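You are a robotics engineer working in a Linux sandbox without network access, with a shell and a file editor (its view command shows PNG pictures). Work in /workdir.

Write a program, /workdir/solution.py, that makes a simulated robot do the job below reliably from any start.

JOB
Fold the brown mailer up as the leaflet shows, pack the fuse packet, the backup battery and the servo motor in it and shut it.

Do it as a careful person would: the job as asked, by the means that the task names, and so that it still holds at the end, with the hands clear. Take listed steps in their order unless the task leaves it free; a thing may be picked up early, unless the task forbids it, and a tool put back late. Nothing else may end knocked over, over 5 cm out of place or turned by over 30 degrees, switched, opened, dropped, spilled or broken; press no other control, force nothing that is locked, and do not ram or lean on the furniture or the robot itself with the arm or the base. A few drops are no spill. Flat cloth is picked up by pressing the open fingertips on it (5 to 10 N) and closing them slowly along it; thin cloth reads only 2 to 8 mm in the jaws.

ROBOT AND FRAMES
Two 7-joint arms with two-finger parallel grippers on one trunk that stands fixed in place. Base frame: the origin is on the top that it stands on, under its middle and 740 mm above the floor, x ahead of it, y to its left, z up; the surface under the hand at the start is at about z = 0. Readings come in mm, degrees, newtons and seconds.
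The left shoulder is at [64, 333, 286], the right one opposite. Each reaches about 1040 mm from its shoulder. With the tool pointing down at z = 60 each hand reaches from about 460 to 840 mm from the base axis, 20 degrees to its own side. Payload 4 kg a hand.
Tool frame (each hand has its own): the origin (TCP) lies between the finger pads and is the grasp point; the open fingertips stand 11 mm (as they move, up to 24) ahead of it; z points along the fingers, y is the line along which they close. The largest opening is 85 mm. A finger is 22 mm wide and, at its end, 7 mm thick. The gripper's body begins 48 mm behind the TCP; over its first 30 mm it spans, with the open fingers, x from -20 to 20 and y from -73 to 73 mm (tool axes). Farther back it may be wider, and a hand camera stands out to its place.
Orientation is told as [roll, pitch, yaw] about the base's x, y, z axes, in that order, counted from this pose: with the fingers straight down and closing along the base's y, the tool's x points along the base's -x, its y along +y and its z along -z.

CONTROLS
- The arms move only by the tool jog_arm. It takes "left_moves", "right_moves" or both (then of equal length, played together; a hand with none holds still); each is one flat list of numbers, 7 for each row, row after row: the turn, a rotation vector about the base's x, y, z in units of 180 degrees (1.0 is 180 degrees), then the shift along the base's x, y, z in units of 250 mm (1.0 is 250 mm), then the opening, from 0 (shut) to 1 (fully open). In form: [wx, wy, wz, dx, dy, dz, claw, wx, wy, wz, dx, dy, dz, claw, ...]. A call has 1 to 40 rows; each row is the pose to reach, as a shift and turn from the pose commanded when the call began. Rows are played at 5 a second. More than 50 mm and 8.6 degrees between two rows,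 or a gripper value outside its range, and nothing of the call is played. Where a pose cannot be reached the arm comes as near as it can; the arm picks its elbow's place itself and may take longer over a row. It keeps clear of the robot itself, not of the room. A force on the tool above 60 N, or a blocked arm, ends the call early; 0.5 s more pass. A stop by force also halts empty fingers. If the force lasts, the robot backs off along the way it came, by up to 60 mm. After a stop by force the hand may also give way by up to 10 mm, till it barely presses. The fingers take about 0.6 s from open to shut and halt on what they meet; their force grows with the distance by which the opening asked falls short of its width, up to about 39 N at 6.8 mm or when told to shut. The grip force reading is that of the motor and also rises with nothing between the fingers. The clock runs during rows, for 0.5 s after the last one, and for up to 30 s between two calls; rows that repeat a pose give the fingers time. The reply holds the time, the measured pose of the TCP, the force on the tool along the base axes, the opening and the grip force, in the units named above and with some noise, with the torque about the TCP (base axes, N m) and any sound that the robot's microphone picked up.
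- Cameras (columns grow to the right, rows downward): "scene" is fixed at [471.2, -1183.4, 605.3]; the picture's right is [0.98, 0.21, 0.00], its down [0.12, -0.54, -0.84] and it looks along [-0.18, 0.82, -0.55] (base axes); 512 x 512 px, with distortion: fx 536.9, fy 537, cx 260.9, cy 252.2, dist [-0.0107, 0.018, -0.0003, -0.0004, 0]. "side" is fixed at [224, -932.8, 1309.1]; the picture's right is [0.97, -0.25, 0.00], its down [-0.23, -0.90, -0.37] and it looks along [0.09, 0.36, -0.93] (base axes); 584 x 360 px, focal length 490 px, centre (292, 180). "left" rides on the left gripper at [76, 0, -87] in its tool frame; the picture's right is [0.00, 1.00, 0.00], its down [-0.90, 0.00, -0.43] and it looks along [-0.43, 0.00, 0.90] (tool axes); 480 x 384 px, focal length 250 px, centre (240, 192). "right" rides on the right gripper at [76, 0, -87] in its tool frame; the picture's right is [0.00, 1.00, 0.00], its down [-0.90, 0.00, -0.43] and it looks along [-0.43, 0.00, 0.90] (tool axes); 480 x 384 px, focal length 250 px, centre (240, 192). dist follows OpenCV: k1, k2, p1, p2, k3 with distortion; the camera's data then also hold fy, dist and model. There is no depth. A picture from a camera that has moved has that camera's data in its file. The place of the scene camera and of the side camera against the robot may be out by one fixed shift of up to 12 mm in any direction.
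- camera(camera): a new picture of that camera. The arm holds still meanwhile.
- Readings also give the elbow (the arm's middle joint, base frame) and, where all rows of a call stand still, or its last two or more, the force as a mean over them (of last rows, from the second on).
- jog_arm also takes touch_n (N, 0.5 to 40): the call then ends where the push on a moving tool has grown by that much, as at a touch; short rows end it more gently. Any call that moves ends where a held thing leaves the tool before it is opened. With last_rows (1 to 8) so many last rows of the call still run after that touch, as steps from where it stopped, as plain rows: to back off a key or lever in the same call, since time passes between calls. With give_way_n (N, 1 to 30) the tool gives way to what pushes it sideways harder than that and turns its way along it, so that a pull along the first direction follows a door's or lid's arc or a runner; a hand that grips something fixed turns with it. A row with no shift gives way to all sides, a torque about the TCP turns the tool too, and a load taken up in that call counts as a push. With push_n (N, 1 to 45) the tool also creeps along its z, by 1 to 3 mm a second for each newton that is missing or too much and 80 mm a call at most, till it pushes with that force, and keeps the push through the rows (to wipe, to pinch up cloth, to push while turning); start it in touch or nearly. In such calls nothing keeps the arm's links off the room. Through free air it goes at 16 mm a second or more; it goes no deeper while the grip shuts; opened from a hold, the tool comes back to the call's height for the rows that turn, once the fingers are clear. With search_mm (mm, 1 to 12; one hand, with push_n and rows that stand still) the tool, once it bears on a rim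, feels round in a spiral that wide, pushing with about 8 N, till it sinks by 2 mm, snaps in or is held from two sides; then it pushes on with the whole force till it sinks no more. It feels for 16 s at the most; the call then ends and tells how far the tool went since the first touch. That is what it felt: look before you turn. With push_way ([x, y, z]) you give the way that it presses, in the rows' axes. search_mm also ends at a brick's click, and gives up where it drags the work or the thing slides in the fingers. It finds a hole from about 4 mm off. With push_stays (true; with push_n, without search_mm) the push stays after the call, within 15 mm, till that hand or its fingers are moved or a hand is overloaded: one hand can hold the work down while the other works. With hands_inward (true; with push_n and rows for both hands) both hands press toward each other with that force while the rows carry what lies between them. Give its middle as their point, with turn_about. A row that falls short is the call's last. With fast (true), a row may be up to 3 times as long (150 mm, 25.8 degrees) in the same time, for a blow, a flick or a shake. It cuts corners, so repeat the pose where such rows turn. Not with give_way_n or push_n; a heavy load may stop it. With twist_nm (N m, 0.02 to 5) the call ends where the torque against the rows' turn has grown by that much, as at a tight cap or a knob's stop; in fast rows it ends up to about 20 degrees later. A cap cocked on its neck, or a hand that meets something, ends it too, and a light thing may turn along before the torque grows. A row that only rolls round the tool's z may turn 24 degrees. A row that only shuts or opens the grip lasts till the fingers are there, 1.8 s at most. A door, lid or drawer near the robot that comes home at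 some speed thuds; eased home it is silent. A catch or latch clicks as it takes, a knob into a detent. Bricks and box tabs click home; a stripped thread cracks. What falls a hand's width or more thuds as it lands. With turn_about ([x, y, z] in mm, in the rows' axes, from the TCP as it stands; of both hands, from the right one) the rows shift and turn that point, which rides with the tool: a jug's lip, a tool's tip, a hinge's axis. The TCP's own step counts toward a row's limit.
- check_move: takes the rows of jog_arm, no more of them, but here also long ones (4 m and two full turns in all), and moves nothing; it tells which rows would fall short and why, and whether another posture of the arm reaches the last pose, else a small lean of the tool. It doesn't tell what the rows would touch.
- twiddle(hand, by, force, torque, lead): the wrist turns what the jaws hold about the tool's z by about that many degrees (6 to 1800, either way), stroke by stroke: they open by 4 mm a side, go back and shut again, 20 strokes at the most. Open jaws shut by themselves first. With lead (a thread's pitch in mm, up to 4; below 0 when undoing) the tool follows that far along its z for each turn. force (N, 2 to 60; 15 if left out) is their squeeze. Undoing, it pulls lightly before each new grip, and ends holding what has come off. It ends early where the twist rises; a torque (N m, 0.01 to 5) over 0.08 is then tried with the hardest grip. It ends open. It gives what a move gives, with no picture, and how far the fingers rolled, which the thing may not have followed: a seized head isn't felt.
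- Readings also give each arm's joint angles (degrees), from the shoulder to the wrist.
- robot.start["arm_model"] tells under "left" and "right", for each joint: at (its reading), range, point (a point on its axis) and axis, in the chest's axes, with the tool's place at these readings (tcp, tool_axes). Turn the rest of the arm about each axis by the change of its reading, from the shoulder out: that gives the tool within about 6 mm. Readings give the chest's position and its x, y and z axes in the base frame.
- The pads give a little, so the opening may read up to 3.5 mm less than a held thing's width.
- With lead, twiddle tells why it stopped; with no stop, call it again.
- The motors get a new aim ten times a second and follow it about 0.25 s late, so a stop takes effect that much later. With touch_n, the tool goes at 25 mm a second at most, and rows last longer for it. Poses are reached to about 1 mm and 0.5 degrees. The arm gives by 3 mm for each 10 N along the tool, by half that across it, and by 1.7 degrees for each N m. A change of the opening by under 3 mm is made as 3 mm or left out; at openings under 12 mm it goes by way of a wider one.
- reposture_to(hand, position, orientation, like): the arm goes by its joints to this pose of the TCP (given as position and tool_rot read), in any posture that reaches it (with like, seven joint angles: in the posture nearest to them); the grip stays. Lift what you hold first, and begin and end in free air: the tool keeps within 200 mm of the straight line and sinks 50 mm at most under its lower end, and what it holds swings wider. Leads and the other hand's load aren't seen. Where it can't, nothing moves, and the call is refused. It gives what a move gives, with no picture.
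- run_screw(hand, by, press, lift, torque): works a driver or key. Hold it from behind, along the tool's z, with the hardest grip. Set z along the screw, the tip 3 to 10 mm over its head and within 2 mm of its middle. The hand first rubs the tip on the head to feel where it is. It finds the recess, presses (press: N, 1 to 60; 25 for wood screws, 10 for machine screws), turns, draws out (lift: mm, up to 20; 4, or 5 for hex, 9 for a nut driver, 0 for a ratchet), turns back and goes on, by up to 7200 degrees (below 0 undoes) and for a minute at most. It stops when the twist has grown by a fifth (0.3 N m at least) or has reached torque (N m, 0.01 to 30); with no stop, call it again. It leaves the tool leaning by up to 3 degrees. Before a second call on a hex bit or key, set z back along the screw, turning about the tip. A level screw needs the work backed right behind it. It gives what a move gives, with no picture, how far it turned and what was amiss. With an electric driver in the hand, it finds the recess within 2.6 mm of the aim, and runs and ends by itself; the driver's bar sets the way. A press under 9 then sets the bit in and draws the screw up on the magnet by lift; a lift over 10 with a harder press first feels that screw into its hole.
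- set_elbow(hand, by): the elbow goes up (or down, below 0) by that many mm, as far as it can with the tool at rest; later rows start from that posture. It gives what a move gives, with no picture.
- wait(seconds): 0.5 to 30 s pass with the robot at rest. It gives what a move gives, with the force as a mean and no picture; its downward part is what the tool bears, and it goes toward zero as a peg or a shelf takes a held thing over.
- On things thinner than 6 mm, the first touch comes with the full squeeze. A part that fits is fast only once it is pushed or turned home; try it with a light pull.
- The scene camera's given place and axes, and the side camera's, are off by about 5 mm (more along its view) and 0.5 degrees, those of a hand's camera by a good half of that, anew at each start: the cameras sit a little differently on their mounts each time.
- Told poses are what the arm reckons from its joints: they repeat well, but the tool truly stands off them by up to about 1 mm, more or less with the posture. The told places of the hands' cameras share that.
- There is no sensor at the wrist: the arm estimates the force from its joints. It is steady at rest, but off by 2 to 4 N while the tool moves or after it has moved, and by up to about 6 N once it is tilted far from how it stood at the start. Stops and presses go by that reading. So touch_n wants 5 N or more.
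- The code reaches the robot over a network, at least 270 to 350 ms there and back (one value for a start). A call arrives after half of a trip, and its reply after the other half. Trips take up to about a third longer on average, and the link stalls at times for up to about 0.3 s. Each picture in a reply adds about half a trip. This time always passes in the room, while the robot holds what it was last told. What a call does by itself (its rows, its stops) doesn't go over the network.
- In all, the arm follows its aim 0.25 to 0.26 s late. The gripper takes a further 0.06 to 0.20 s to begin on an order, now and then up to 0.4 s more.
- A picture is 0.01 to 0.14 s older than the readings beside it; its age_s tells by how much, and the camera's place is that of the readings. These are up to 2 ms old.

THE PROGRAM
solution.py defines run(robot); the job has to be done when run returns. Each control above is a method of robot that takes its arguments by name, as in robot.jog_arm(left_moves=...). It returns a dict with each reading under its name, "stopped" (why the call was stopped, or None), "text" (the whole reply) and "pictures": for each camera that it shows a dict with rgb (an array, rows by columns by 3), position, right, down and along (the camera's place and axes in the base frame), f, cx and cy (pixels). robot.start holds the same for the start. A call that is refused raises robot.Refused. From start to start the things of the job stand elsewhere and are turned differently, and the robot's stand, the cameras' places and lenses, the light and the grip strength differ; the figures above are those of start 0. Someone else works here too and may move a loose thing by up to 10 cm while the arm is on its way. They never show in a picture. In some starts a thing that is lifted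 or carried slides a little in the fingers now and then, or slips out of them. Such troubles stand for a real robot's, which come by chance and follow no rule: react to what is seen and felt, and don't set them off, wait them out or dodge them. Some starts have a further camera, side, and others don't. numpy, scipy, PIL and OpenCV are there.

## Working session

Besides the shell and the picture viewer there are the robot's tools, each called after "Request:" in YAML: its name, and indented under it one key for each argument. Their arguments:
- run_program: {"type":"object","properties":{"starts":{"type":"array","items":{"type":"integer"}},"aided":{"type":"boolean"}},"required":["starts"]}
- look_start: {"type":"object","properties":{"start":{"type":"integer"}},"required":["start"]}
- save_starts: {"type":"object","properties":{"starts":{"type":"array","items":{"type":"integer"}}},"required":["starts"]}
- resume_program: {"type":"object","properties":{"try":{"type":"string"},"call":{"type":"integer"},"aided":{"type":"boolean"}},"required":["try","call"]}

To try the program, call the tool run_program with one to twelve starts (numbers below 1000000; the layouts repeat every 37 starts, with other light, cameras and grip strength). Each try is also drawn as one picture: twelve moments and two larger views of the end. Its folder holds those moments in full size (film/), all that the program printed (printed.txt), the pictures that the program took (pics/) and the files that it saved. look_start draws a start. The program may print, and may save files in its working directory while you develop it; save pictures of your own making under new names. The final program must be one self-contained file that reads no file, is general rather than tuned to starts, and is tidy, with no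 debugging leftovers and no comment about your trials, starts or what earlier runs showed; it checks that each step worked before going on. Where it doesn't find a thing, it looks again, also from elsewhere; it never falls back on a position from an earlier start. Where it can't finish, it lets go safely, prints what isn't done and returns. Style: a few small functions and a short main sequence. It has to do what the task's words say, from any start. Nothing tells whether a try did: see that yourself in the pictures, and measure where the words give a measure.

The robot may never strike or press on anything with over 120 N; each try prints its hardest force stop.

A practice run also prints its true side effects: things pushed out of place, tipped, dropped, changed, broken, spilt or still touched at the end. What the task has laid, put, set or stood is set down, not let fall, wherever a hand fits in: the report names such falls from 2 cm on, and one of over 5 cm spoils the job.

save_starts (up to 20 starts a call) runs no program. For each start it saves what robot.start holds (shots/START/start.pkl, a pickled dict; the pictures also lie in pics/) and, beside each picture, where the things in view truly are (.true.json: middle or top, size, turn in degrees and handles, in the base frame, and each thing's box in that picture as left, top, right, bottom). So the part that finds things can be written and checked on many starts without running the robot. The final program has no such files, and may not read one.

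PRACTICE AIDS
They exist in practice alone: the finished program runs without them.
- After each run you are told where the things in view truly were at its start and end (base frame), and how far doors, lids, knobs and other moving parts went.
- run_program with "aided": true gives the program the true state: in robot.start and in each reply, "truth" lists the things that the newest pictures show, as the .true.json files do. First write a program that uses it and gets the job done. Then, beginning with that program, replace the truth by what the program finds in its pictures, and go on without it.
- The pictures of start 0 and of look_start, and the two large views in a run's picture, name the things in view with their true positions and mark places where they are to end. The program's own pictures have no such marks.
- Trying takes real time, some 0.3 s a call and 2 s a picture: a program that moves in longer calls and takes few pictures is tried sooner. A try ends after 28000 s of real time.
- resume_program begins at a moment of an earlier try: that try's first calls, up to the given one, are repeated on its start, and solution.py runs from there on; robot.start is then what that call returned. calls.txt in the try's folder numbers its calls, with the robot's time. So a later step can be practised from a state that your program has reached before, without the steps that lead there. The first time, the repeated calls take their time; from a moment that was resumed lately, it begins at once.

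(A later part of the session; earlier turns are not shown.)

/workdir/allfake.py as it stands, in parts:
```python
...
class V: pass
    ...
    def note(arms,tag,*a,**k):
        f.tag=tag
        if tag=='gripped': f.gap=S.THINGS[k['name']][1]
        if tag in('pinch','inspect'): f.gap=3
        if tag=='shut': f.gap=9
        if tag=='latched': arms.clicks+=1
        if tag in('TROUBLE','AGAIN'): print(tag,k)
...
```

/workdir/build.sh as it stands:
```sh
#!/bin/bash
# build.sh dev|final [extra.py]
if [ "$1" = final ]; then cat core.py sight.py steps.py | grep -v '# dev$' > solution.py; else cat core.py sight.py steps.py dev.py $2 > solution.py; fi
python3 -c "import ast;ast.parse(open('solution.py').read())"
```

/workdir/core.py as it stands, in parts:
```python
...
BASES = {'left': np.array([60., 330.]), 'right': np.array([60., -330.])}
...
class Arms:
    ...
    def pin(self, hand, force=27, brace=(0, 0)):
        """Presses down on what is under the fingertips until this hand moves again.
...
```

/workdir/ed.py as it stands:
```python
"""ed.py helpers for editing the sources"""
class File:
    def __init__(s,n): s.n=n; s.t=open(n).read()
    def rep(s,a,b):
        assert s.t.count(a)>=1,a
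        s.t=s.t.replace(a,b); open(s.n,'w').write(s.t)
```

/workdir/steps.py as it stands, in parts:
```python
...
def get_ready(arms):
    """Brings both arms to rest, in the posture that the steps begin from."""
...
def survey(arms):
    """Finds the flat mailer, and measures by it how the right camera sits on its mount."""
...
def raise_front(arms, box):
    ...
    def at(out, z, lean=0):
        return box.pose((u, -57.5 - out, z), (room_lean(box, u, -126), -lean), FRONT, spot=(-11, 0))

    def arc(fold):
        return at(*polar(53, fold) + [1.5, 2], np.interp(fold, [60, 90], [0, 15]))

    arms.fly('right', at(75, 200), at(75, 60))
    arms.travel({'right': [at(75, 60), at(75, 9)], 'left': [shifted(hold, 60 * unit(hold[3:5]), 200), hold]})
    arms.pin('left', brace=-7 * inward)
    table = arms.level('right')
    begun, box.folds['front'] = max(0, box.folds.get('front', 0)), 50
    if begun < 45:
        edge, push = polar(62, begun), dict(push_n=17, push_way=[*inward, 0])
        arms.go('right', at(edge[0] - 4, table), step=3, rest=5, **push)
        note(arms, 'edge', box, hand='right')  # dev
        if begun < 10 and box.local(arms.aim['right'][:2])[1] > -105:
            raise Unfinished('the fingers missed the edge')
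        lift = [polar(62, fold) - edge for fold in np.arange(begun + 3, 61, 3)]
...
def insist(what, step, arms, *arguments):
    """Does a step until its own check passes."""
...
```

Request:
resume_program:
  try: "runs/091_start75"
  call: 54
  aided: true

```text
start 75: the program ran to its end; ended at 124 s after 3 calls; force stops 0; side effects: spares mailer is still touched; spares mailer front is still touched; picture: runs/105_start75/film.png
truly, at the start (base frame, mm): brown mailer middle [245.0, -408.0, 2.0], turned -59.0 degrees; fuse packet middle [528.0, -557.0, 9.0], turned -49.0 degrees; brown mailer inside top [248.0, -405.0, 3.0], turned -59.0 degrees; backup battery middle [580.0, -491.0, 9.0], turned -89.0 degrees; servo motor middle [468.0, -623.0, 9.0], turned -56.0 degrees; leaflet middle [511.0, -84.0, 133.0], turned -46.0 degrees; brown mailer right inner wall middle [347.0, -578.0, 2.0], turned to 0.0 degrees (shut 90.0, open 0.0); brown mailer right wall top middle [330.0, -549.0, 2.0], turned to 0.0 degrees (shut 90.0, open 0.0); brown mailer right outer wall middle [312.0, -519.0, 2.0], turned to -0.0 degrees (shut 90.0, open 0.0); brown mailer right back ear middle [382.0, -465.0, 2.0], turned to 0.0 degrees (shut 90.0, open 0.0); brown mailer right front ear middle [232.0, -556.0, 2.0], turned to -0.0 degrees (shut 90.0, open 0.0); brown mailer left lid wing middle [339.0, -222.0, 2.0], turned to 0.0 degrees (shut 90.0, open 0.0); brown mailer right lid wing middle [453.0, -411.0, 2.0], turned to 0.0 degrees (shut 90.0, open 0.0); pink cloth middle [146.0, -24.0, 17.0], its own corners [[87.0, -79.0, 1.0], [165.0, -61.0, 1.0], [229.0, 74.0, 1.0], [116.0, 59.0, 6.0]], 26% lying open; brown mailer left back ear middle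 [258.0, -259.0, 2.0], turned to 0.0 degrees (shut 90.0, open 0.0); brown mailer tuck flap middle [467.0, -273.0, 2.0], turned to -0.0 degrees (shut 90.0, open 0.0)
truly, at the end (base frame, mm): brown mailer middle [275.0, -465.0, 2.0], turned -52.0 degrees; fuse packet middle [550.0, -581.0, 9.0], turned -135.0 degrees; brown mailer inside top [278.0, -463.0, 3.0], turned -52.0 degrees; backup battery middle [614.0, -517.0, 9.0], turned -136.0 degrees; servo motor middle [494.0, -640.0, 9.0], turned -135.0 degrees; brown mailer back wall middle [346.0, -411.0, 2.0], turned to 0.0 degrees (shut 90.0, open 0.0); brown mailer right front ear middle [293.0, -604.0, 29.0], turned to 0.2 degrees (shut 90.0, open 0.0); brown mailer front wall middle [219.0, -509.0, 29.0], turned to 63.3 degrees (shut 90.0, open 0.0); brown mailer right back ear middle [418.0, -507.0, 2.0], turned to 0.2 degrees (shut 90.0, open 0.0); brown mailer right outer wall middle [355.0, -568.0, 2.0], turned to 0.1 degrees (shut 90.0, open 0.0); brown mailer lid middle [415.0, -357.0, 2.0], turned to -0.0 degrees (shut 90.0, open 0.0); brown mailer left back ear middle [271.0, -316.0, 2.0], turned to 0.5 degrees (shut 90.0, open 0.0); brown mailer left outer wall middle [196.0, -362.0, 2.0], turned to 0.5 degrees (shut 90.0, open 0.0); brown mailer right wall top middle [376.0, -596.0, 2.0], turned to -0.0 degrees (shut 90.0, open 0.0); brown mailer right lid wing middle [483.0, -444.0, 2.0], turned to 0.1 degrees (shut 90.0, open 0.0); brown mailer left front ear middle [145.0, -413.0, 28.0], turned to 0.0 degrees (shut 90.0, open 0.0)
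truly, parts that move: brown mailer right inner wall turns from 90 (shut) to 0 (open) degrees: 0 at the start, 0 to 0 on the way, 0 at the end; brown mailer right wall top turns from 90 (shut) to 0 (open) degrees: 0 at the start, 0 to 0 on the way, -0 at the end; brown mailer right outer wall turns from 90 (shut) to 0 (open) degrees: -0 at the start, -0 to 0.2 on the way, 0.1 at the end; brown mailer right back ear turns from 90 (shut) to 0 (open) degrees: 0 at the start, 0 to 0.2 on the way, 0.2 at the end; brown mailer right front ear turns from 90 (shut) to 0 (open) degrees: -0 at the start, -0 to 0.2 on the way, 0.2 at the end; brown mailer left lid wing turns from 90 (shut) to 0 (open) degrees: 0 at the start, 0 to 0 on the way, 0 at the end; brown mailer right lid wing turns from 90 (shut) to 0 (open) degrees: 0 at the start, 0 to 0.1 on the way, 0.1 at the end; brown mailer left back ear turns from 90 (shut) to 0 (open) degrees: 0 at the start, 0 to 0.5 on the way, 0.5 at the end
```

```bash
cd /workdir && cp old/final2.py solution.py; cat runs/105_start75/log.txt | cut -c1-250
```

```text
start 114.5 | l [26.  36.1  4.1] F[-6.   7.8 26.8] | r [  65.3 -128.4    0.3] F[ 0.7 -0.5 -1.9] {} [0. 0.]
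eased 116.0 | l [26.1 36.   4.2] F[-1.8  5.7 21.8] | r [  65.4 -128.4    0.4] F[ 0.9 -0.6 -1.8] {} [0. 0.]
edge 119.0 | l [26.4 38.4  4.2] F[-4.3  8.6 23.2] | r [  69.9 -113.7    1. ] F[  5.5 -18.    0. ] {} [0.7 4.4]
done 123.9 | l [26.4 38.4  4.2] F[-4.2  8.6 22.8] | r [ 68.6 -79.6  57.1] F[ 3.5 -8.1  8.7] {'front wall': 63} [0.7 4.4]
```

```bash
cd /workdir && python3 - <<'EOF'
from ed import File
s=File('steps.py')
s.rep("""    arms.pin('left', brace=-7 * inward)
""","""    stretch = np.linalg.norm(hold[:2] - BASES['left'])      # far out, the arm bends too much under the full force
    arms.pin('left', np.interp(stretch, [740, 840], [27, 22]), -7 * inward)
    note(arms, 'pinned', box, hand='left', stretch=stretch)  # dev
""")
EOF
cat > x2.py <<'EOF'

def do_job(arms):
    get_ready(arms)
    box, views = survey(arms)
    insist('setting the things aside', make_room, arms, {}, views)
    insist('freeing the mailer', unsnag, arms, box)
    insist('raising the front wall', raise_front, arms, box)
    note(arms, 'done', box)
EOF
./build.sh dev x2.py
```

```text
(no output)
```

Request:
run_program:
  starts: [75,85,86,90,101,114,123,50,70,100]
  aided: true

```text
start 75: the program ran to its end; ended at 167 s after 74 calls; force stops 0; side effects: none; picture: runs/106_start75/film.png
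truly, at the start (base frame, mm): brown mailer middle [245.0, -408.0, 2.0], turned -59.0 degrees; fuse packet middle [528.0, -557.0, 9.0], turned -49.0 degrees; brown mailer inside top [248.0, -405.0, 3.0], turned -59.0 degrees; backup battery middle [580.0, -491.0, 9.0], turned -89.0 degrees; servo motor middle [468.0, -623.0, 9.0], turned -56.0 degrees; leaflet middle [511.0, -84.0, 133.0], turned -46.0 degrees; brown mailer right inner wall middle [347.0, -578.0, 2.0], turned to 0.0 degrees (shut 90.0, open 0.0); brown mailer right wall top middle [330.0, -549.0, 2.0], turned to 0.0 degrees (shut 90.0, open 0.0); brown mailer right outer wall middle [312.0, -519.0, 2.0], turned to -0.0 degrees (shut 90.0, open 0.0); brown mailer right back ear middle [382.0, -465.0, 2.0], turned to 0.0 degrees (shut 90.0, open 0.0); brown mailer right front ear middle [232.0, -556.0, 2.0], turned to -0.0 degrees (shut 90.0, open 0.0); brown mailer left lid wing middle [339.0, -222.0, 2.0], turned to 0.0 degrees (shut 90.0, open 0.0); brown mailer right lid wing middle [453.0, -411.0, 2.0], turned to 0.0 degrees (shut 90.0, open 0.0); pink cloth middle [146.0, -24.0, 17.0], its own corners [[87.0, -79.0, 1.0], [165.0, -61.0, 1.0], [229.0, 74.0, 1.0], [116.0, 59.0, 6.0]], 26% lying open; brown mailer left back ear middle [258.0, -259.0, 2.0], turned to 0.0 degrees (shut 90.0, open 0.0); brown mailer tuck flap middle [467.0, -273.0, 2.0], turned to -0.0 degrees (shut 90.0, open 0.0)
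truly, at the end (base frame, mm): brown mailer middle [282.0, -471.0, 2.0], turned -53.0 degrees; fuse packet middle [551.0, -581.0, 9.0], turned -135.0 degrees; brown mailer inside top [285.0, -469.0, 3.0], turned -53.0 degrees; backup battery middle [615.0, -516.0, 9.0], turned -135.0 degrees; servo motor middle [494.0, -640.0, 9.0], turned -135.0 degrees; pink cloth middle [146.0, -24.0, 17.0], its own corners [[87.0, -79.0, 1.0], [165.0, -61.0, 1.0], [229.0, 74.0, 1.0], [116.0, 59.0, 6.0]], 26% lying open; brown mailer right front ear middle [305.0, -604.0, 32.0], turned to -0.6 degrees (shut 90.0, open 0.0); brown mailer front wall middle [233.0, -507.0, 33.0], turned to 84.1 degrees (shut 90.0, open 0.0); brown mailer right back ear middle [424.0, -516.0, 2.0], turned to 0.2 degrees (shut 90.0, open 0.0); brown mailer right outer wall middle [359.0, -575.0, 2.0], turned to 0.0 degrees (shut 90.0, open 0.0); brown mailer back wall middle [353.0, -418.0, 2.0], turned to 0.0 degrees (shut 90.0, open 0.0); brown mailer right wall top middle [380.0, -603.0, 2.0], turned to -0.0 degrees (shut 90.0, open 0.0); brown mailer right lid wing middle [490.0, -454.0, 2.0], turned to 0.0 degrees (shut 90.0, open 0.0); brown mailer right inner wall middle [401.0, -631.0, 2.0], turned to -0.0 degrees (shut 90.0, open 0.0); brown mailer lid middle [423.0, -366.0, 2.0], turned to -0.0 degrees (shut 90.0, open 0.0); blue cloth middle [-11.0, -152.0, 23.0], its own corners [[-11.0, -145.0, 1.0], [40.0, -192.0, 1.0], [78.0, -187.0, 3.0], [-72.0, -102.0, 16.0]], 18% lying open
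truly, parts that move: brown mailer right inner wall turns from 90 (shut) to 0 (open) degrees: 0 at the start, 0 to 0 on the way, -0 at the end; brown mailer right wall top turns from 90 (shut) to 0 (open) degrees: 0 at the start, 0 to 0 on the way, -0 at the end; brown mailer right outer wall turns from 90 (shut) to 0 (open) degrees: -0 at the start, -0 to 0.1 on the way, 0 at the end; brown mailer right back ear turns from 90 (shut) to 0 (open) degrees: 0 at the start, 0 to 0.2 on the way, 0.2 at the end; brown mailer right front ear turns from 90 (shut) to 0 (open) degrees: -0 at the start, -14 to -0 on the way, -0.6 at the end; brown mailer left lid wing turns from 90 (shut) to 0 (open) degrees: 0 at the start, 0 to 0.2 on the way, 0.2 at the end; brown mailer right lid wing turns from 90 (shut) to 0 (open) degrees: 0 at the start, 0 to 0 on the way, 0 at the end; brown mailer left back ear turns from 90 (shut) to 0 (open) degrees: 0 at the start, 0 to 0.5 on the way, 0.5 at the end

start 85: the program ran to its end; ended at 115 s after 49 calls; force stops 0; side effects: none; picture: runs/106_start85/film.png
truly, at the start (base frame, mm): brown mailer middle [296.0, -397.0, 2.0], turned -71.0 degrees; fuse packet middle [491.0, -528.0, 9.0], turned 133.0 degrees; brown mailer inside top [300.0, -395.0, 3.0], turned -71.0 degrees; backup battery middle [599.0, -528.0, 9.0], turned 61.0 degrees; servo motor middle [491.0, -674.0, 9.0], turned -51.0 degrees; brown mailer right back ear middle [419.0, -481.0, 2.0], turned to 0.0 degrees (shut 90.0, open 0.0); brown mailer right lid wing middle [500.0, -442.0, 2.0], turned to 0.0 degrees (shut 90.0, open 0.0); brown mailer right inner wall middle [362.0, -584.0, 2.0], turned to 0.0 degrees (shut 90.0,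 open 0.0); brown mailer right wall top middle [351.0, -552.0, 2.0], turned to 0.0 degrees (shut 90.0, open 0.0); brown mailer right outer wall middle [339.0, -519.0, 2.0], turned to -0.0 degrees (shut 90.0, open 0.0); leaflet middle [564.0, -120.0, 133.0], turned -41.0 degrees; brown mailer back wall middle [380.0, -367.0, 2.0], turned to -0.0 degrees (shut 90.0, open 0.0); brown mailer lid middle [463.0, -338.0, 2.0], turned to -0.0 degrees (shut 90.0, open 0.0); brown mailer right front ear middle [254.0, -539.0, 2.0], turned to -0.0 degrees (shut 90.0, open 0.0); brown mailer tuck flap middle [542.0, -310.0, 2.0], turned to -0.0 degrees (shut 90.0, open 0.0); brown mailer left lid wing middle [426.0, -234.0, 2.0], turned to 0.0 degrees (shut 90.0, open 0.0)
truly, at the end (base frame, mm): brown mailer middle [303.0, -395.0, 2.0], turned -69.0 degrees; fuse packet middle [536.0, -596.0, 9.0], turned 45.0 degrees; brown mailer inside top [307.0, -394.0, 3.0], turned -69.0 degrees; backup battery middle [599.0, -528.0, 9.0], turned 61.0 degrees; servo motor middle [491.0, -674.0, 9.0], turned -51.0 degrees; pink cloth middle [181.0, -59.0, 17.0], its own corners [[122.0, -114.0, 1.0], [200.0, -96.0, 1.0], [264.0, 38.0, 1.0], [152.0, 24.0, 6.0]], 26% lying open; brown mailer right front ear middle [289.0, -530.0, 31.0], turned to -0.9 degrees (shut 90.0, open 0.0); brown mailer right outer wall middle [350.0, -516.0, 2.0], turned to 0.0 degrees (shut 90.0, open 0.0); brown mailer right wall top middle [363.0, -548.0, 2.0], turned to -0.1 degrees (shut 90.0, open 0.0); brown mailer right back ear middle [429.0, -475.0, 2.0], turned to 0.4 degrees (shut 90.0, open 0.0); brown mailer front wall middle [245.0, -418.0, 32.0], turned to 81.0 degrees (shut 90.0, open 0.0);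 brown mailer right inner wall middle [376.0, -580.0, 2.0], turned to -0.0 degrees (shut 90.0, open 0.0); brown mailer left inner wall middle [230.0, -210.0, 2.0], turned to -0.1 degrees (shut 90.0, open 0.0); blue cloth middle [24.0, -187.0, 23.0], its own corners [[24.0, -181.0, 1.0], [75.0, -227.0, 1.0], [113.0, -222.0, 3.0], [-37.0, -138.0, 16.0]], 18% lying open; brown mailer back wall middle [386.0, -362.0, 2.0], turned to 0.0 degrees (shut 90.0, open 0.0); brown mailer right lid wing middle [508.0, -433.0, 2.0], turned to 0.2 degrees (shut 90.0, open 0.0)
truly, parts that move: brown mailer right back ear turns from 90 (shut) to 0 (open) degrees: 0 at the start, 0 to 0.4 on the way, 0.4 at the end; brown mailer right lid wing turns from 90 (shut) to 0 (open) degrees: 0 at the start, 0 to 0.2 on the way, 0.2 at the end; brown mailer right inner wall turns from 90 (shut) to 0 (open) degrees: 0 at the start, 0 to 0 on the way, -0 at the end; brown mailer right wall top turns from 90 (shut) to 0 (open) degrees: 0 at the start, -0.1 to 0 on the way, -0.1 at the end; brown mailer right outer wall turns from 90 (shut) to 0 (open) degrees: -0 at the start, -0 to 0.6 on the way, 0 at the end; brown mailer back wall turns from 90 (shut) to 0 (open) degrees: -0 at the start, -0 to 0.1 on the way, 0 at the end; brown mailer lid turns from 90 (shut) to 0 (open) degrees: -0 at the start, -0.1 to -0 on the way, -0.1 at the end; brown mailer right front ear turns from 90 (shut) to 0 (open) degrees: -0 at the start, -4.3 to 0.3 on the way, -0.9 at the end

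start 86: the program ran to its end; ended at 220 s after 90 calls; force stops 0; side effects: none; picture: runs/106_start86/film.png
truly, at the start (base frame, mm): brown mailer middle [271.0, -450.0, 2.0], turned -71.0 degrees; fuse packet middle [633.0, -412.0, 9.0], turned 100.0 degrees; brown mailer inside top [275.0, -449.0, 3.0], turned -71.0 degrees; backup battery middle [510.0, -593.0, 9.0], turned -163.0 degrees; servo motor middle [536.0, -507.0, 9.0], turned -83.0 degrees; leaflet middle [519.0, -95.0, 133.0], turned -38.0 degrees; brown mailer right back ear middle [393.0, -536.0, 2.0], turned to 0.0 degrees (shut 90.0, open 0.0); brown mailer right lid wing middle [474.0, -498.0, 2.0], turned to 0.0 degrees (shut 90.0, open 0.0); brown mailer back wall middle [355.0, -422.0, 2.0], turned to -0.0 degrees (shut 90.0, open 0.0); brown mailer lid middle [438.0, -394.0, 2.0], turned to -0.0 degrees (shut 90.0, open 0.0); brown mailer right outer wall middle [313.0, -573.0, 2.0], turned to -0.0 degrees (shut 90.0, open 0.0); brown mailer right wall top middle [324.0, -606.0, 2.0], turned to 0.0 degrees (shut 90.0, open 0.0); brown mailer right inner wall middle [335.0, -639.0, 2.0], turned to 0.0 degrees (shut 90.0, open 0.0); brown mailer tuck flap middle [517.0, -367.0, 2.0], turned to -0.0 degrees (shut 90.0, open 0.0); brown mailer right front ear middle [226.0, -593.0, 2.0], turned to -0.0 degrees (shut 90.0, open 0.0); brown mailer left back ear middle [315.0, -308.0, 2.0], turned to 0.0 degrees (shut 90.0, open 0.0)
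truly, at the end (base frame, mm): brown mailer middle [283.0, -472.0, 2.0], turned -68.0 degrees; fuse packet middle [671.0, -461.0, 9.0], turned 45.0 degrees; brown mailer inside top [287.0, -471.0, 3.0], turned -68.0 degrees; backup battery middle [524.0, -608.0, 9.0], turned -135.0 degrees; servo motor middle [594.0, -541.0, 9.0], turned -135.0 degrees; pink cloth middle [146.0, -24.0, 17.0], its own corners [[87.0, -79.0, 1.0], [165.0, -61.0, 1.0], [229.0, 74.0, 1.0], [116.0, 59.0, 6.0]], 26% lying open; brown mailer front wall middle [226.0, -496.0, 32.0], turned to 82.0 degrees (shut 90.0, open 0.0); brown mailer right front ear middle [272.0, -607.0, 31.0], turned to -0.9 degrees (shut 90.0, open 0.0); brown mailer right back ear middle [410.0, -550.0, 2.0], turned to 0.4 degrees (shut 90.0, open 0.0); brown mailer back wall middle [366.0, -438.0, 2.0], turned to 0.0 degrees (shut 90.0, open 0.0); brown mailer right outer wall middle [333.0, -593.0, 2.0], turned to 0.1 degrees (shut 90.0, open 0.0); brown mailer right lid wing middle [489.0, -507.0, 2.0], turned to 0.1 degrees (shut 90.0, open 0.0); brown mailer lid middle [446.0, -405.0, 2.0], turned to -0.0 degrees (shut 90.0, open 0.0); brown mailer right wall top middle [346.0, -625.0, 2.0], turned to -0.0 degrees (shut 90.0, open 0.0); blue cloth middle [-11.0, -152.0, 23.0], its own corners [[-11.0, -145.0, 1.0], [40.0, -192.0, 1.0], [78.0, -187.0, 3.0], [-72.0, -102.0, 16.0]], 18% lying open; brown mailer right inner wall middle [359.0, -656.0, 2.0], turned to -0.0 degrees (shut 90.0, open 0.0)
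truly, parts that move: brown mailer right back ear turns from 90 (shut) to 0 (open) degrees: 0 at the start, 0 to 0.4 on the way, 0.4 at the end; brown mailer right lid wing turns from 90 (shut) to 0 (open) degrees: 0 at the start, 0 to 0.1 on the way, 0.1 at the end; brown mailer back wall turns from 90 (shut) to 0 (open) degrees: -0 at the start, -0 to 0.1 on the way, 0 at the end; brown mailer lid turns from 90 (shut) to 0 (open) degrees: -0 at the start, -0.2 to -0 on the way, -0 at the end; brown mailer right outer wall turns from 90 (shut) to 0 (open) degrees: -0 at the start, -0 to 0.2 on the way, 0.1 at the end; brown mailer right wall top turns from 90 (shut) to 0 (open) degrees: 0 at the start, 0 to 0 on the way, -0 at the end; brown mailer right inner wall turns from 90 (shut) to 0 (open) degrees: 0 at the start, 0 to 0 on the way, -0 at the end; brown mailer tuck flap turns from 90 (shut) to 0 (open) degrees: -0 at the start, -0 to -0 on the way, -0 at the end

start 90: the program ran to its end; ended at 168 s after 74 calls; force stops 0; side effects: none; picture: runs/106_start90/film.png
truly, at the start (base frame, mm): brown mailer middle [234.0, -447.0, 2.0], turned -56.0 degrees; fuse packet middle [592.0, -478.0, 9.0], turned 146.0 degrees; brown mailer inside top [237.0, -445.0, 3.0], turned -56.0 degrees; backup battery middle [493.0, -497.0, 9.0], turned -173.0 degrees; servo motor middle [479.0, -639.0, 9.0], turned 164.0 degrees; brown mailer right inner wall middle [346.0, -612.0, 2.0], turned to 0.0 degrees (shut 90.0, open 0.0); brown mailer right wall top middle [327.0, -584.0, 2.0], turned to 0.0 degrees (shut 90.0, open 0.0); leaflet middle [563.0, -122.0, 133.0], turned -41.0 degrees; brown mailer right outer wall middle [307.0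, -555.0, 2.0], turned to -0.0 degrees (shut 90.0, open 0.0); brown mailer right back ear middle [374.0, -498.0, 2.0], turned to 0.0 degrees (shut 90.0, open 0.0); brown mailer right front ear middle [229.0, -596.0, 2.0], turned to -0.0 degrees (shut 90.0, open 0.0); brown mailer right lid wing middle [442.0, -439.0, 2.0], turned to 0.0 degrees (shut 90.0, open 0.0); pink cloth middle [146.0, -24.0, 17.0], its own corners [[87.0, -79.0, 1.0], [165.0, -61.0, 1.0], [229.0, 74.0, 1.0], [116.0, 59.0, 6.0]], 26% lying open; brown mailer left lid wing middle [319.0, -257.0, 2.0], turned to 0.0 degrees (shut 90.0, open 0.0); brown mailer back wall middle [308.0, -397.0, 2.0], turned to -0.0 degrees (shut 90.0, open 0.0); brown mailer front wall middle [161.0, -497.0, 2.0], turned to 0.0 degrees (shut 90.0, open 0.0)
truly, at the end (base frame, mm): brown mailer middle [252.0, -472.0, 2.0], turned -52.0 degrees; fuse packet middle [619.0, -512.0, 9.0], turned 45.0 degrees; brown mailer inside top [256.0, -469.0, 3.0], turned -52.0 degrees; backup battery middle [564.0, -569.0, 9.0], turned -135.0 degrees; servo motor middle [474.0, -653.0, 9.0], turned 44.0 degrees; pink cloth middle [146.0, -24.0, 17.0], its own corners [[87.0, -79.0, 1.0], [165.0, -61.0, 1.0], [229.0, 74.0, 1.0], [116.0, 59.0, 6.0]], 26% lying open; brown mailer right back ear middle [396.0, -513.0, 2.0], turned to 0.3 degrees (shut 90.0, open 0.0); brown mailer right front ear middle [278.0, -604.0, 32.0], turned to -0.4 degrees (shut 90.0, open 0.0); brown mailer right outer wall middle [332.0, -575.0, 2.0], turned to 0.0 degrees (shut 90.0, open 0.0); brown mailer right lid wing middle [460.0, -451.0, 2.0], turned to 0.1 degrees (shut 90.0, open 0.0); brown mailer back wall middle [323.0, -417.0, 2.0], turned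 to 0.0 degrees (shut 90.0, open 0.0); brown mailer front wall middle [204.0, -509.0, 33.0], turned to 84.0 degrees (shut 90.0, open 0.0); brown mailer right wall top middle [353.0, -602.0, 2.0], turned to -0.0 degrees (shut 90.0, open 0.0); brown mailer right inner wall middle [374.0, -629.0, 2.0], turned to -0.0 degrees (shut 90.0, open 0.0); brown mailer lid middle [392.0, -364.0, 2.0], turned to -0.0 degrees (shut 90.0, open 0.0); blue cloth middle [-11.0, -152.0, 23.0], its own corners [[-11.0, -145.0, 1.0], [40.0, -192.0, 1.0], [78.0, -187.0, 3.0], [-72.0, -102.0, 16.0]], 18% lying open
truly, parts that move: brown mailer right inner wall turns from 90 (shut) to 0 (open) degrees: 0 at the start, 0 to 0 on the way, -0 at the end; brown mailer right wall top turns from 90 (shut) to 0 (open) degrees: 0 at the start, 0 to 0 on the way, -0 at the end; brown mailer right outer wall turns from 90 (shut) to 0 (open) degrees: -0 at the start, -0 to 0.1 on the way, 0 at the end; brown mailer right back ear turns from 90 (shut) to 0 (open) degrees: 0 at the start, 0 to 0.3 on the way, 0.3 at the end; brown mailer right front ear turns from 90 (shut) to 0 (open) degrees: -0 at the start, -13.7 to 0.1 on the way, -0.4 at the end; brown mailer right lid wing turns from 90 (shut) to 0 (open) degrees: 0 at the start, 0 to 0.1 on the way, 0.1 at the end; brown mailer left lid wing turns from 90 (shut) to 0 (open) degrees: 0 at the start, 0 to 0.2 on the way, 0.2 at the end; brown mailer back wall turns from 90 (shut) to 0 (open) degrees: -0 at the start, -0 to 0.1 on the way, 0 at the end

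start 101: the program ran to its end; ended at 228 s after 96 calls; force stops 0; side effects: none; picture: runs/106_start101/film.png
truly, at the start (base frame, mm): brown mailer middle [250.0, -416.0, 2.0], turned -73.0 degrees; fuse packet middle [515.0, -578.0, 9.0], turned -169.0 degrees; brown mailer inside top [254.0, -415.0, 3.0], turned -73.0 degrees; backup battery middle [603.0, -464.0, 9.0], turned 107.0 degrees; servo motor middle [431.0, -663.0, 9.0], turned -110.0 degrees; brown mailer right lid wing middle [452.0, -470.0, 2.0], turned to 0.0 degrees (shut 90.0, open 0.0); brown mailer right back ear middle [369.0, -506.0, 2.0], turned to 0.0 degrees (shut 90.0, open 0.0); brown mailer lid middle [419.0, -364.0, 2.0], turned to -0.0 degrees (shut 90.0, open 0.0); brown mailer back wall middle [335.0, -390.0, 2.0], turned to -0.0 degrees (shut 90.0, open 0.0); brown mailer tuck flap middle [499.0, -340.0, 2.0], turned to -0.0 degrees (shut 90.0, open 0.0); pink cloth middle [146.0, -24.0, 17.0], its own corners [[87.0, -79.0, 1.0], [165.0, -61.0, 1.0], [229.0, 74.0, 1.0], [116.0, 59.0, 6.0]], 26% lying open; brown mailer right outer wall middle [288.0, -541.0, 2.0], turned to -0.0 degrees (shut 90.0, open 0.0); brown mailer right wall top middle [299.0, -574.0, 2.0], turned to 0.0 degrees (shut 90.0, open 0.0); brown mailer left lid wing middle [386.0, -259.0, 2.0], turned to 0.0 degrees (shut 90.0, open 0.0); brown mailer right inner wall middle [309.0, -607.0, 2.0], turned to 0.0 degrees (shut 90.0, open 0.0); leaflet middle [625.0, -197.0, 133.0], turned -47.0 degrees
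truly, at the end (base frame, mm): brown mailer middle [284.0, -493.0, 2.0], turned -62.0 degrees; fuse packet middle [535.0, -596.0, 9.0], turned -135.0 degrees; brown mailer inside top [288.0, -491.0, 3.0], turned -62.0 degrees; backup battery middle [635.0, -497.0, 9.0], turned 45.0 degrees; servo motor middle [454.0, -685.0, 9.0], turned -135.0 degrees; pink cloth middle [146.0, -24.0, 17.0], its own corners [[87.0, -79.0, 1.0], [165.0, -61.0, 1.0], [229.0, 74.0, 1.0], [116.0, 59.0, 6.0]], 26% lying open; brown mailer front wall middle [230.0, -522.0, 33.0], turned to 83.1 degrees (shut 90.0, open 0.0); brown mailer back wall middle [363.0, -451.0, 2.0], turned to 0.0 degrees (shut 90.0, open 0.0); brown mailer right back ear middle [418.0, -558.0, 2.0], turned to 0.3 degrees (shut 90.0, open 0.0); brown mailer right front ear middle [287.0, -628.0, 31.0], turned to -0.7 degrees (shut 90.0, open 0.0); brown mailer right outer wall middle [345.0, -607.0, 2.0], turned to 0.0 degrees (shut 90.0, open 0.0); brown mailer lid middle [440.0, -409.0, 2.0], turned to -0.0 degrees (shut 90.0, open 0.0); brown mailer right lid wing middle [492.0, -507.0, 2.0], turned to 0.1 degrees (shut 90.0, open 0.0); brown mailer right wall top middle [362.0, -638.0, 2.0], turned to -0.0 degrees (shut 90.0, open 0.0); blue cloth middle [-11.0, -152.0, 23.0], its own corners [[-11.0, -145.0, 1.0], [40.0, -192.0, 1.0], [78.0, -187.0, 3.0], [-72.0, -102.0, 16.0]], 18% lying open; brown mailer right inner wall middle [378.0, -668.0, 2.0], turned to 0.0 degrees (shut 90.0, open 0.0)
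truly, parts that move: brown mailer right lid wing turns from 90 (shut) to 0 (open) degrees: 0 at the start, 0 to 0.1 on the way, 0.1 at the end; brown mailer right back ear turns from 90 (shut) to 0 (open) degrees: 0 at the start, 0 to 0.3 on the way, 0.3 at the end; brown mailer lid turns from 90 (shut) to 0 (open) degrees: -0 at the start, -0.1 to -0 on the way, -0 at the end; brown mailer back wall turns from 90 (shut) to 0 (open) degrees: -0 at the start, -0 to 0.1 on the way, 0 at the end; brown mailer tuck flap turns from 90 (shut) to 0 (open) degrees: -0 at the start, -0 to -0 on the way, -0 at the end; brown mailer right outer wall turns from 90 (shut) to 0 (open) degrees: -0 at the start, -0 to 0.2 on the way, 0 at the end; brown mailer right wall top turns from 90 (shut) to 0 (open) degrees: 0 at the start, -0.1 to 0 on the way, -0 at the end; brown mailer left lid wing turns from 90 (shut) to 0 (open) degrees: 0 at the start, 0 to 0.4 on the way, 0.4 at the end

start 114: the program ran to its end; ended at 150 s after 67 calls; force stops 0; side effects: none; picture: runs/106_start114/film.png
truly, at the start (base frame, mm): brown mailer middle [330.0, -442.0, 2.0], turned -62.0 degrees; fuse packet middle [628.0, -485.0, 9.0], turned 43.0 degrees; brown mailer inside top [333.0, -440.0, 3.0], turned -62.0 degrees; backup battery middle [339.0, -667.0, 9.0], turned -51.0 degrees; servo motor middle [410.0, -711.0, 9.0], turned 141.0 degrees; brown mailer right front ear middle [309.0, -589.0, 2.0], turned to -0.0 degrees (shut 90.0, open 0.0); leaflet middle [621.0, -161.0, 133.0], turned -44.0 degrees; brown mailer right inner wall middle [423.0, -618.0, 2.0], turned to 0.0 degrees (shut 90.0, open 0.0); brown mailer right wall top middle [407.0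, -588.0, 2.0], turned to 0.0 degrees (shut 90.0, open 0.0); pink cloth middle [146.0, -24.0, 17.0], its own corners [[87.0, -79.0, 1.0], [165.0, -61.0, 1.0], [229.0, 74.0, 1.0], [116.0, 59.0, 6.0]], 26% lying open; brown mailer right outer wall middle [391.0, -557.0, 2.0], turned to -0.0 degrees (shut 90.0, open 0.0); brown mailer front wall middle [251.0, -483.0, 2.0], turned to 0.0 degrees (shut 90.0, open 0.0); brown mailer left lid wing middle [435.0, -262.0, 2.0], turned to 0.0 degrees (shut 90.0, open 0.0); brown mailer left back ear middle [351.0, -295.0, 2.0], turned to 0.0 degrees (shut 90.0, open 0.0); brown mailer left inner wall middle [237.0, -266.0, 2.0], turned to 0.0 degrees (shut 90.0, open 0.0); brown mailer left wall top middle [253.0, -296.0, 2.0], turned to 0.0 degrees (shut 90.0, open 0.0)
truly, at the end (base frame, mm): brown mailer middle [334.0, -442.0, 2.0], turned -61.0 degrees; fuse packet middle [637.0, -496.0, 9.0], turned 45.0 degrees; brown mailer inside top [337.0, -440.0, 3.0], turned -61.0 degrees; backup battery middle [483.0, -648.0, 9.0], turned -135.0 degrees; servo motor middle [413.0, -715.0, 9.0], turned 45.0 degrees; pink cloth middle [146.0, -24.0, 17.0], its own corners [[87.0, -79.0, 1.0], [165.0, -61.0, 1.0], [229.0, 74.0, 1.0], [116.0, 59.0, 6.0]], 26% lying open; brown mailer right front ear middle [339.0, -576.0, 32.0], turned to -0.6 degrees (shut 90.0, open 0.0); brown mailer front wall middle [281.0, -471.0, 33.0], turned to 83.8 degrees (shut 90.0, open 0.0); brown mailer right outer wall middle [397.0, -555.0, 2.0], turned to 0.0 degrees (shut 90.0, open 0.0); brown mailer right wall top middle [414.0, -585.0, 2.0], turned to -0.0 degrees (shut 90.0, open 0.0); brown mailer right back ear middle [469.0, -504.0,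 2.0], turned to 0.2 degrees (shut 90.0, open 0.0); brown mailer back wall middle [411.0, -398.0, 2.0], turned to 0.0 degrees (shut 90.0, open 0.0); brown mailer right inner wall middle [431.0, -615.0, 2.0], turned to -0.0 degrees (shut 90.0, open 0.0); blue cloth middle [-11.0, -152.0, 23.0], its own corners [[-11.0, -145.0, 1.0], [40.0, -192.0, 1.0], [78.0, -187.0, 3.0], [-72.0, -102.0, 16.0]], 18% lying open; brown mailer left front ear middle [222.0, -366.0, 32.0], turned to -0.6 degrees (shut 90.0, open 0.0); brown mailer right lid wing middle [542.0, -451.0, 2.0], turned to 0.1 degrees (shut 90.0, open 0.0)
truly, parts that move: brown mailer right front ear turns from 90 (shut) to 0 (open) degrees: -0 at the start, -13.2 to -0 on the way, -0.6 at the end; brown mailer right inner wall turns from 90 (shut) to 0 (open) degrees: 0 at the start, 0 to 0 on the way, -0 at the end; brown mailer right wall top turns from 90 (shut) to 0 (open) degrees: 0 at the start, 0 to 0 on the way, -0 at the end; brown mailer right outer wall turns from 90 (shut) to 0 (open) degrees: -0 at the start, -0 to -0 on the way, 0 at the end; brown mailer front wall turns from 90 (shut) to 0 (open) degrees: 0 at the start, 0 to 141.3 on the way, 83.8 at the end; brown mailer left lid wing turns from 90 (shut) to 0 (open) degrees: 0 at the start, 0 to 0 on the way, 0 at the end; brown mailer left back ear turns from 90 (shut) to 0 (open) degrees: 0 at the start, 0 to 0 on the way, 0 at the end; brown mailer left inner wall turns from 90 (shut) to 0 (open) degrees: 0 at the start, -0.1 to 0 on the way, -0.1 at the end

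start 123: the program ran to its end; ended at 161 s after 74 calls; force stops 0; side effects: none; picture: runs/106_start123/film.png
truly, at the start (base frame, mm): brown mailer middle [271.0, -450.0, 2.0], turned -71.0 degrees; fuse packet middle [633.0, -412.0, 9.0], turned 100.0 degrees; brown mailer inside top [275.0, -449.0, 3.0], turned -71.0 degrees; backup battery middle [510.0, -593.0, 9.0], turned -163.0 degrees; servo motor middle [536.0, -507.0, 9.0], turned -83.0 degrees; leaflet middle [519.0, -95.0, 133.0], turned -38.0 degrees; brown mailer left lid wing middle [403.0, -289.0, 2.0], turned to 0.0 degrees (shut 90.0, open 0.0); brown mailer right inner wall middle [335.0, -639.0, 2.0], turned to 0.0 degrees (shut 90.0, open 0.0); brown mailer right wall top middle [324.0, -607.0, 2.0], turned to 0.0 degrees (shut 90.0, open 0.0); brown mailer right back ear middle [392.0, -536.0, 2.0], turned to 0.0 degrees (shut 90.0, open 0.0); brown mailer right outer wall middle [312.0, -574.0, 2.0], turned to -0.0 degrees (shut 90.0, open 0.0); brown mailer right lid wing middle [474.0, -498.0, 2.0], turned to 0.0 degrees (shut 90.0, open 0.0); brown mailer left back ear middle [315.0, -308.0, 2.0], turned to 0.0 degrees (shut 90.0, open 0.0); brown mailer right front ear middle [226.0, -593.0, 2.0], turned to -0.0 degrees (shut 90.0, open 0.0); brown mailer back wall middle [355.0, -422.0, 2.0], turned to -0.0 degrees (shut 90.0, open 0.0); brown mailer tuck flap middle [517.0, -367.0, 2.0], turned to -0.0 degrees (shut 90.0, open 0.0)
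truly, at the end (base frame, mm): brown mailer middle [281.0, -474.0, 2.0], turned -68.0 degrees; fuse packet middle [672.0, -460.0, 9.0], turned 45.0 degrees; brown mailer inside top [285.0, -472.0, 3.0], turned -68.0 degrees; backup battery middle [523.0, -608.0, 9.0], turned -135.0 degrees; servo motor middle [595.0, -540.0, 9.0], turned -135.0 degrees; pink cloth middle [146.0, -24.0, 17.0], its own corners [[87.0, -79.0, 1.0], [165.0, -61.0, 1.0], [229.0, 74.0, 1.0], [116.0, 59.0, 6.0]], 26% lying open; brown mailer right back ear middle [407.0, -553.0, 2.0], turned to 0.2 degrees (shut 90.0, open 0.0); brown mailer front wall middle [224.0, -497.0, 33.0], turned to 83.3 degrees (shut 90.0, open 0.0); brown mailer back wall middle [364.0, -441.0, 2.0], turned to 0.0 degrees (shut 90.0, open 0.0); brown mailer right front ear middle [269.0, -608.0, 31.0], turned to -0.6 degrees (shut 90.0, open 0.0); brown mailer right outer wall middle [329.0, -595.0, 2.0], turned to 0.0 degrees (shut 90.0, open 0.0); brown mailer right lid wing middle [486.0, -511.0, 2.0], turned to 0.1 degrees (shut 90.0, open 0.0); brown mailer lid middle [445.0, -408.0, 2.0], turned to -0.0 degrees (shut 90.0, open 0.0); brown mailer right wall top middle [342.0, -627.0, 2.0], turned to -0.0 degrees (shut 90.0, open 0.0); blue cloth middle [-11.0, -152.0, 23.0], its own corners [[-11.0, -145.0, 1.0], [40.0, -192.0, 1.0], [78.0, -187.0, 3.0], [-72.0, -102.0, 16.0]], 18% lying open; brown mailer right inner wall middle [355.0, -659.0, 2.0], turned to -0.0 degrees (shut 90.0, open 0.0)
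truly, parts that move: brown mailer left lid wing turns from 90 (shut) to 0 (open) degrees: 0 at the start, 0 to 0.2 on the way, 0.2 at the end; brown mailer right inner wall turns from 90 (shut) to 0 (open) degrees: 0 at the start, 0 to 0 on the way, -0 at the end; brown mailer right wall top turns from 90 (shut) to 0 (open) degrees: 0 at the start, 0 to 0 on the way, -0 at the end; brown mailer right back ear turns from 90 (shut) to 0 (open) degrees: 0 at the start, 0 to 0.2 on the way, 0.2 at the end; brown mailer right outer wall turns from 90 (shut) to 0 (open) degrees: -0 at the start, -0 to -0 on the way, 0 at the end; brown mailer right lid wing turns from 90 (shut) to 0 (open) degrees: 0 at the start, 0 to 0.1 on the way, 0.1 at the end; brown mailer left back ear turns from 90 (shut) to 0 (open) degrees: 0 at the start, 0 to 0.4 on the way, 0.4 at the end; brown mailer right front ear turns from 90 (shut) to 0 (open) degrees: -0 at the start, -11.5 to -0 on the way, -0.6 at the end

start 50: the program ran to its end; ended at 182 s after 84 calls; force stops 0; side effects: none; picture: runs/106_start50/film.png
truly, at the start (base frame, mm): brown mailer middle [239.0, -376.0, 2.0], turned -50.0 degrees; fuse packet middle [545.0, -521.0, 9.0], turned 40.0 degrees; brown mailer inside top [242.0, -373.0, 3.0], turned -50.0 degrees; backup battery middle [431.0, -678.0, 9.0], turned -41.0 degrees; servo motor middle [476.0, -577.0, 9.0], turned -93.0 degrees; leaflet middle [580.0, -153.0, 133.0], turned -45.0 degrees; brown mailer right inner wall middle [367.0, -528.0, 2.0], turned to 0.0 degrees (shut 90.0, open 0.0); brown mailer right wall top middle [345.0, -502.0, 2.0], turned to 0.0 degrees (shut 90.0, open 0.0); brown mailer right back ear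 middle [384.0, -412.0, 2.0], turned to 0.0 degrees (shut 90.0, open 0.0); brown mailer right outer wall middle [322.0, -475.0, 2.0], turned to -0.0 degrees (shut 90.0, open 0.0); brown mailer right lid wing middle [445.0, -347.0, 2.0], turned to 0.0 degrees (shut 90.0, open 0.0); brown mailer right front ear middle [249.0, -524.0, 2.0], turned to -0.0 degrees (shut 90.0, open 0.0); brown mailer tuck flap middle [438.0, -209.0, 2.0], turned to -0.0 degrees (shut 90.0, open 0.0); brown mailer back wall middle [307.0, -319.0, 2.0], turned to -0.0 degrees (shut 90.0, open 0.0); brown mailer lid middle [374.0, -262.0, 2.0], turned to -0.0 degrees (shut 90.0, open 0.0); model arm forearm middle [820.0, -670.0, 213.0], turned to -0.0 degrees (shut -15.0, open 95.0)
truly, at the end (base frame, mm): brown mailer middle [291.0, -443.0, 2.0], turned -43.0 degrees; fuse packet middle [632.0, -500.0, 9.0], turned 46.0 degrees; brown mailer inside top [294.0, -441.0, 3.0], turned -43.0 degrees; backup battery middle [441.0, -690.0, 9.0], turned -135.0 degrees; servo motor middle [516.0, -620.0, 9.0], turned -136.0 degrees; pink cloth middle [146.0, -24.0, 17.0], its own corners [[87.0, -79.0, 1.0], [165.0, -61.0, 1.0], [229.0, 74.0, 1.0], [116.0, 59.0, 6.0]], 26% lying open; brown mailer right front ear middle [337.0, -570.0, 32.0], turned to -0.5 degrees (shut 90.0, open 0.0); brown mailer front wall middle [249.0, -488.0, 33.0], turned to 83.9 degrees (shut 90.0, open 0.0); brown mailer right outer wall middle [386.0, -532.0, 2.0], turned to 0.0 degrees (shut 90.0, open 0.0); brown mailer right wall top middle [411.0, -556.0, 2.0], turned to -0.0 degrees (shut 90.0, open 0.0); brown mailer right back ear middle [439.0, -461.0, 2.0], turned to 0.3 degrees (shut 90.0, open 0.0); brown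 mailer right inner wall middle [437.0, -579.0, 2.0], turned to 0.0 degrees (shut 90.0, open 0.0); brown mailer back wall middle [352.0, -378.0, 2.0], turned to 0.0 degrees (shut 90.0, open 0.0); blue cloth middle [-11.0, -152.0, 23.0], its own corners [[-11.0, -145.0, 1.0], [40.0, -192.0, 1.0], [78.0, -187.0, 3.0], [-72.0, -102.0, 16.0]], 18% lying open; brown mailer right lid wing middle [492.0, -389.0, 2.0], turned to 0.1 degrees (shut 90.0, open 0.0); brown mailer left front ear middle [161.0, -406.0, 32.0], turned to -0.5 degrees (shut 90.0, open 0.0)
truly, parts that move: brown mailer right inner wall turns from 90 (shut) to 0 (open) degrees: 0 at the start, 0 to 0 on the way, 0 at the end; brown mailer right wall top turns from 90 (shut) to 0 (open) degrees: 0 at the start, 0 to 0 on the way, -0 at the end; brown mailer right back ear turns from 90 (shut) to 0 (open) degrees: 0 at the start, 0 to 0.3 on the way, 0.3 at the end; brown mailer right outer wall turns from 90 (shut) to 0 (open) degrees: -0 at the start, -0 to 0.1 on the way, 0 at the end; brown mailer right lid wing turns from 90 (shut) to 0 (open) degrees: 0 at the start, 0 to 0.1 on the way, 0.1 at the end; brown mailer right front ear turns from 90 (shut) to 0 (open) degrees: -0 at the start, -13.5 to -0 on the way, -0.5 at the end; brown mailer tuck flap turns from 90 (shut) to 0 (open) degrees: -0 at the start, -0 to -0 on the way, -0 at the end; brown mailer back wall turns from 90 (shut) to 0 (open) degrees: -0 at the start, -0 to -0 on the way, 0 at the end

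start 70: the program ran to its end; ended at 94 s after 38 calls; force stops 0; side effects: none; picture: runs/106_start70/film.png
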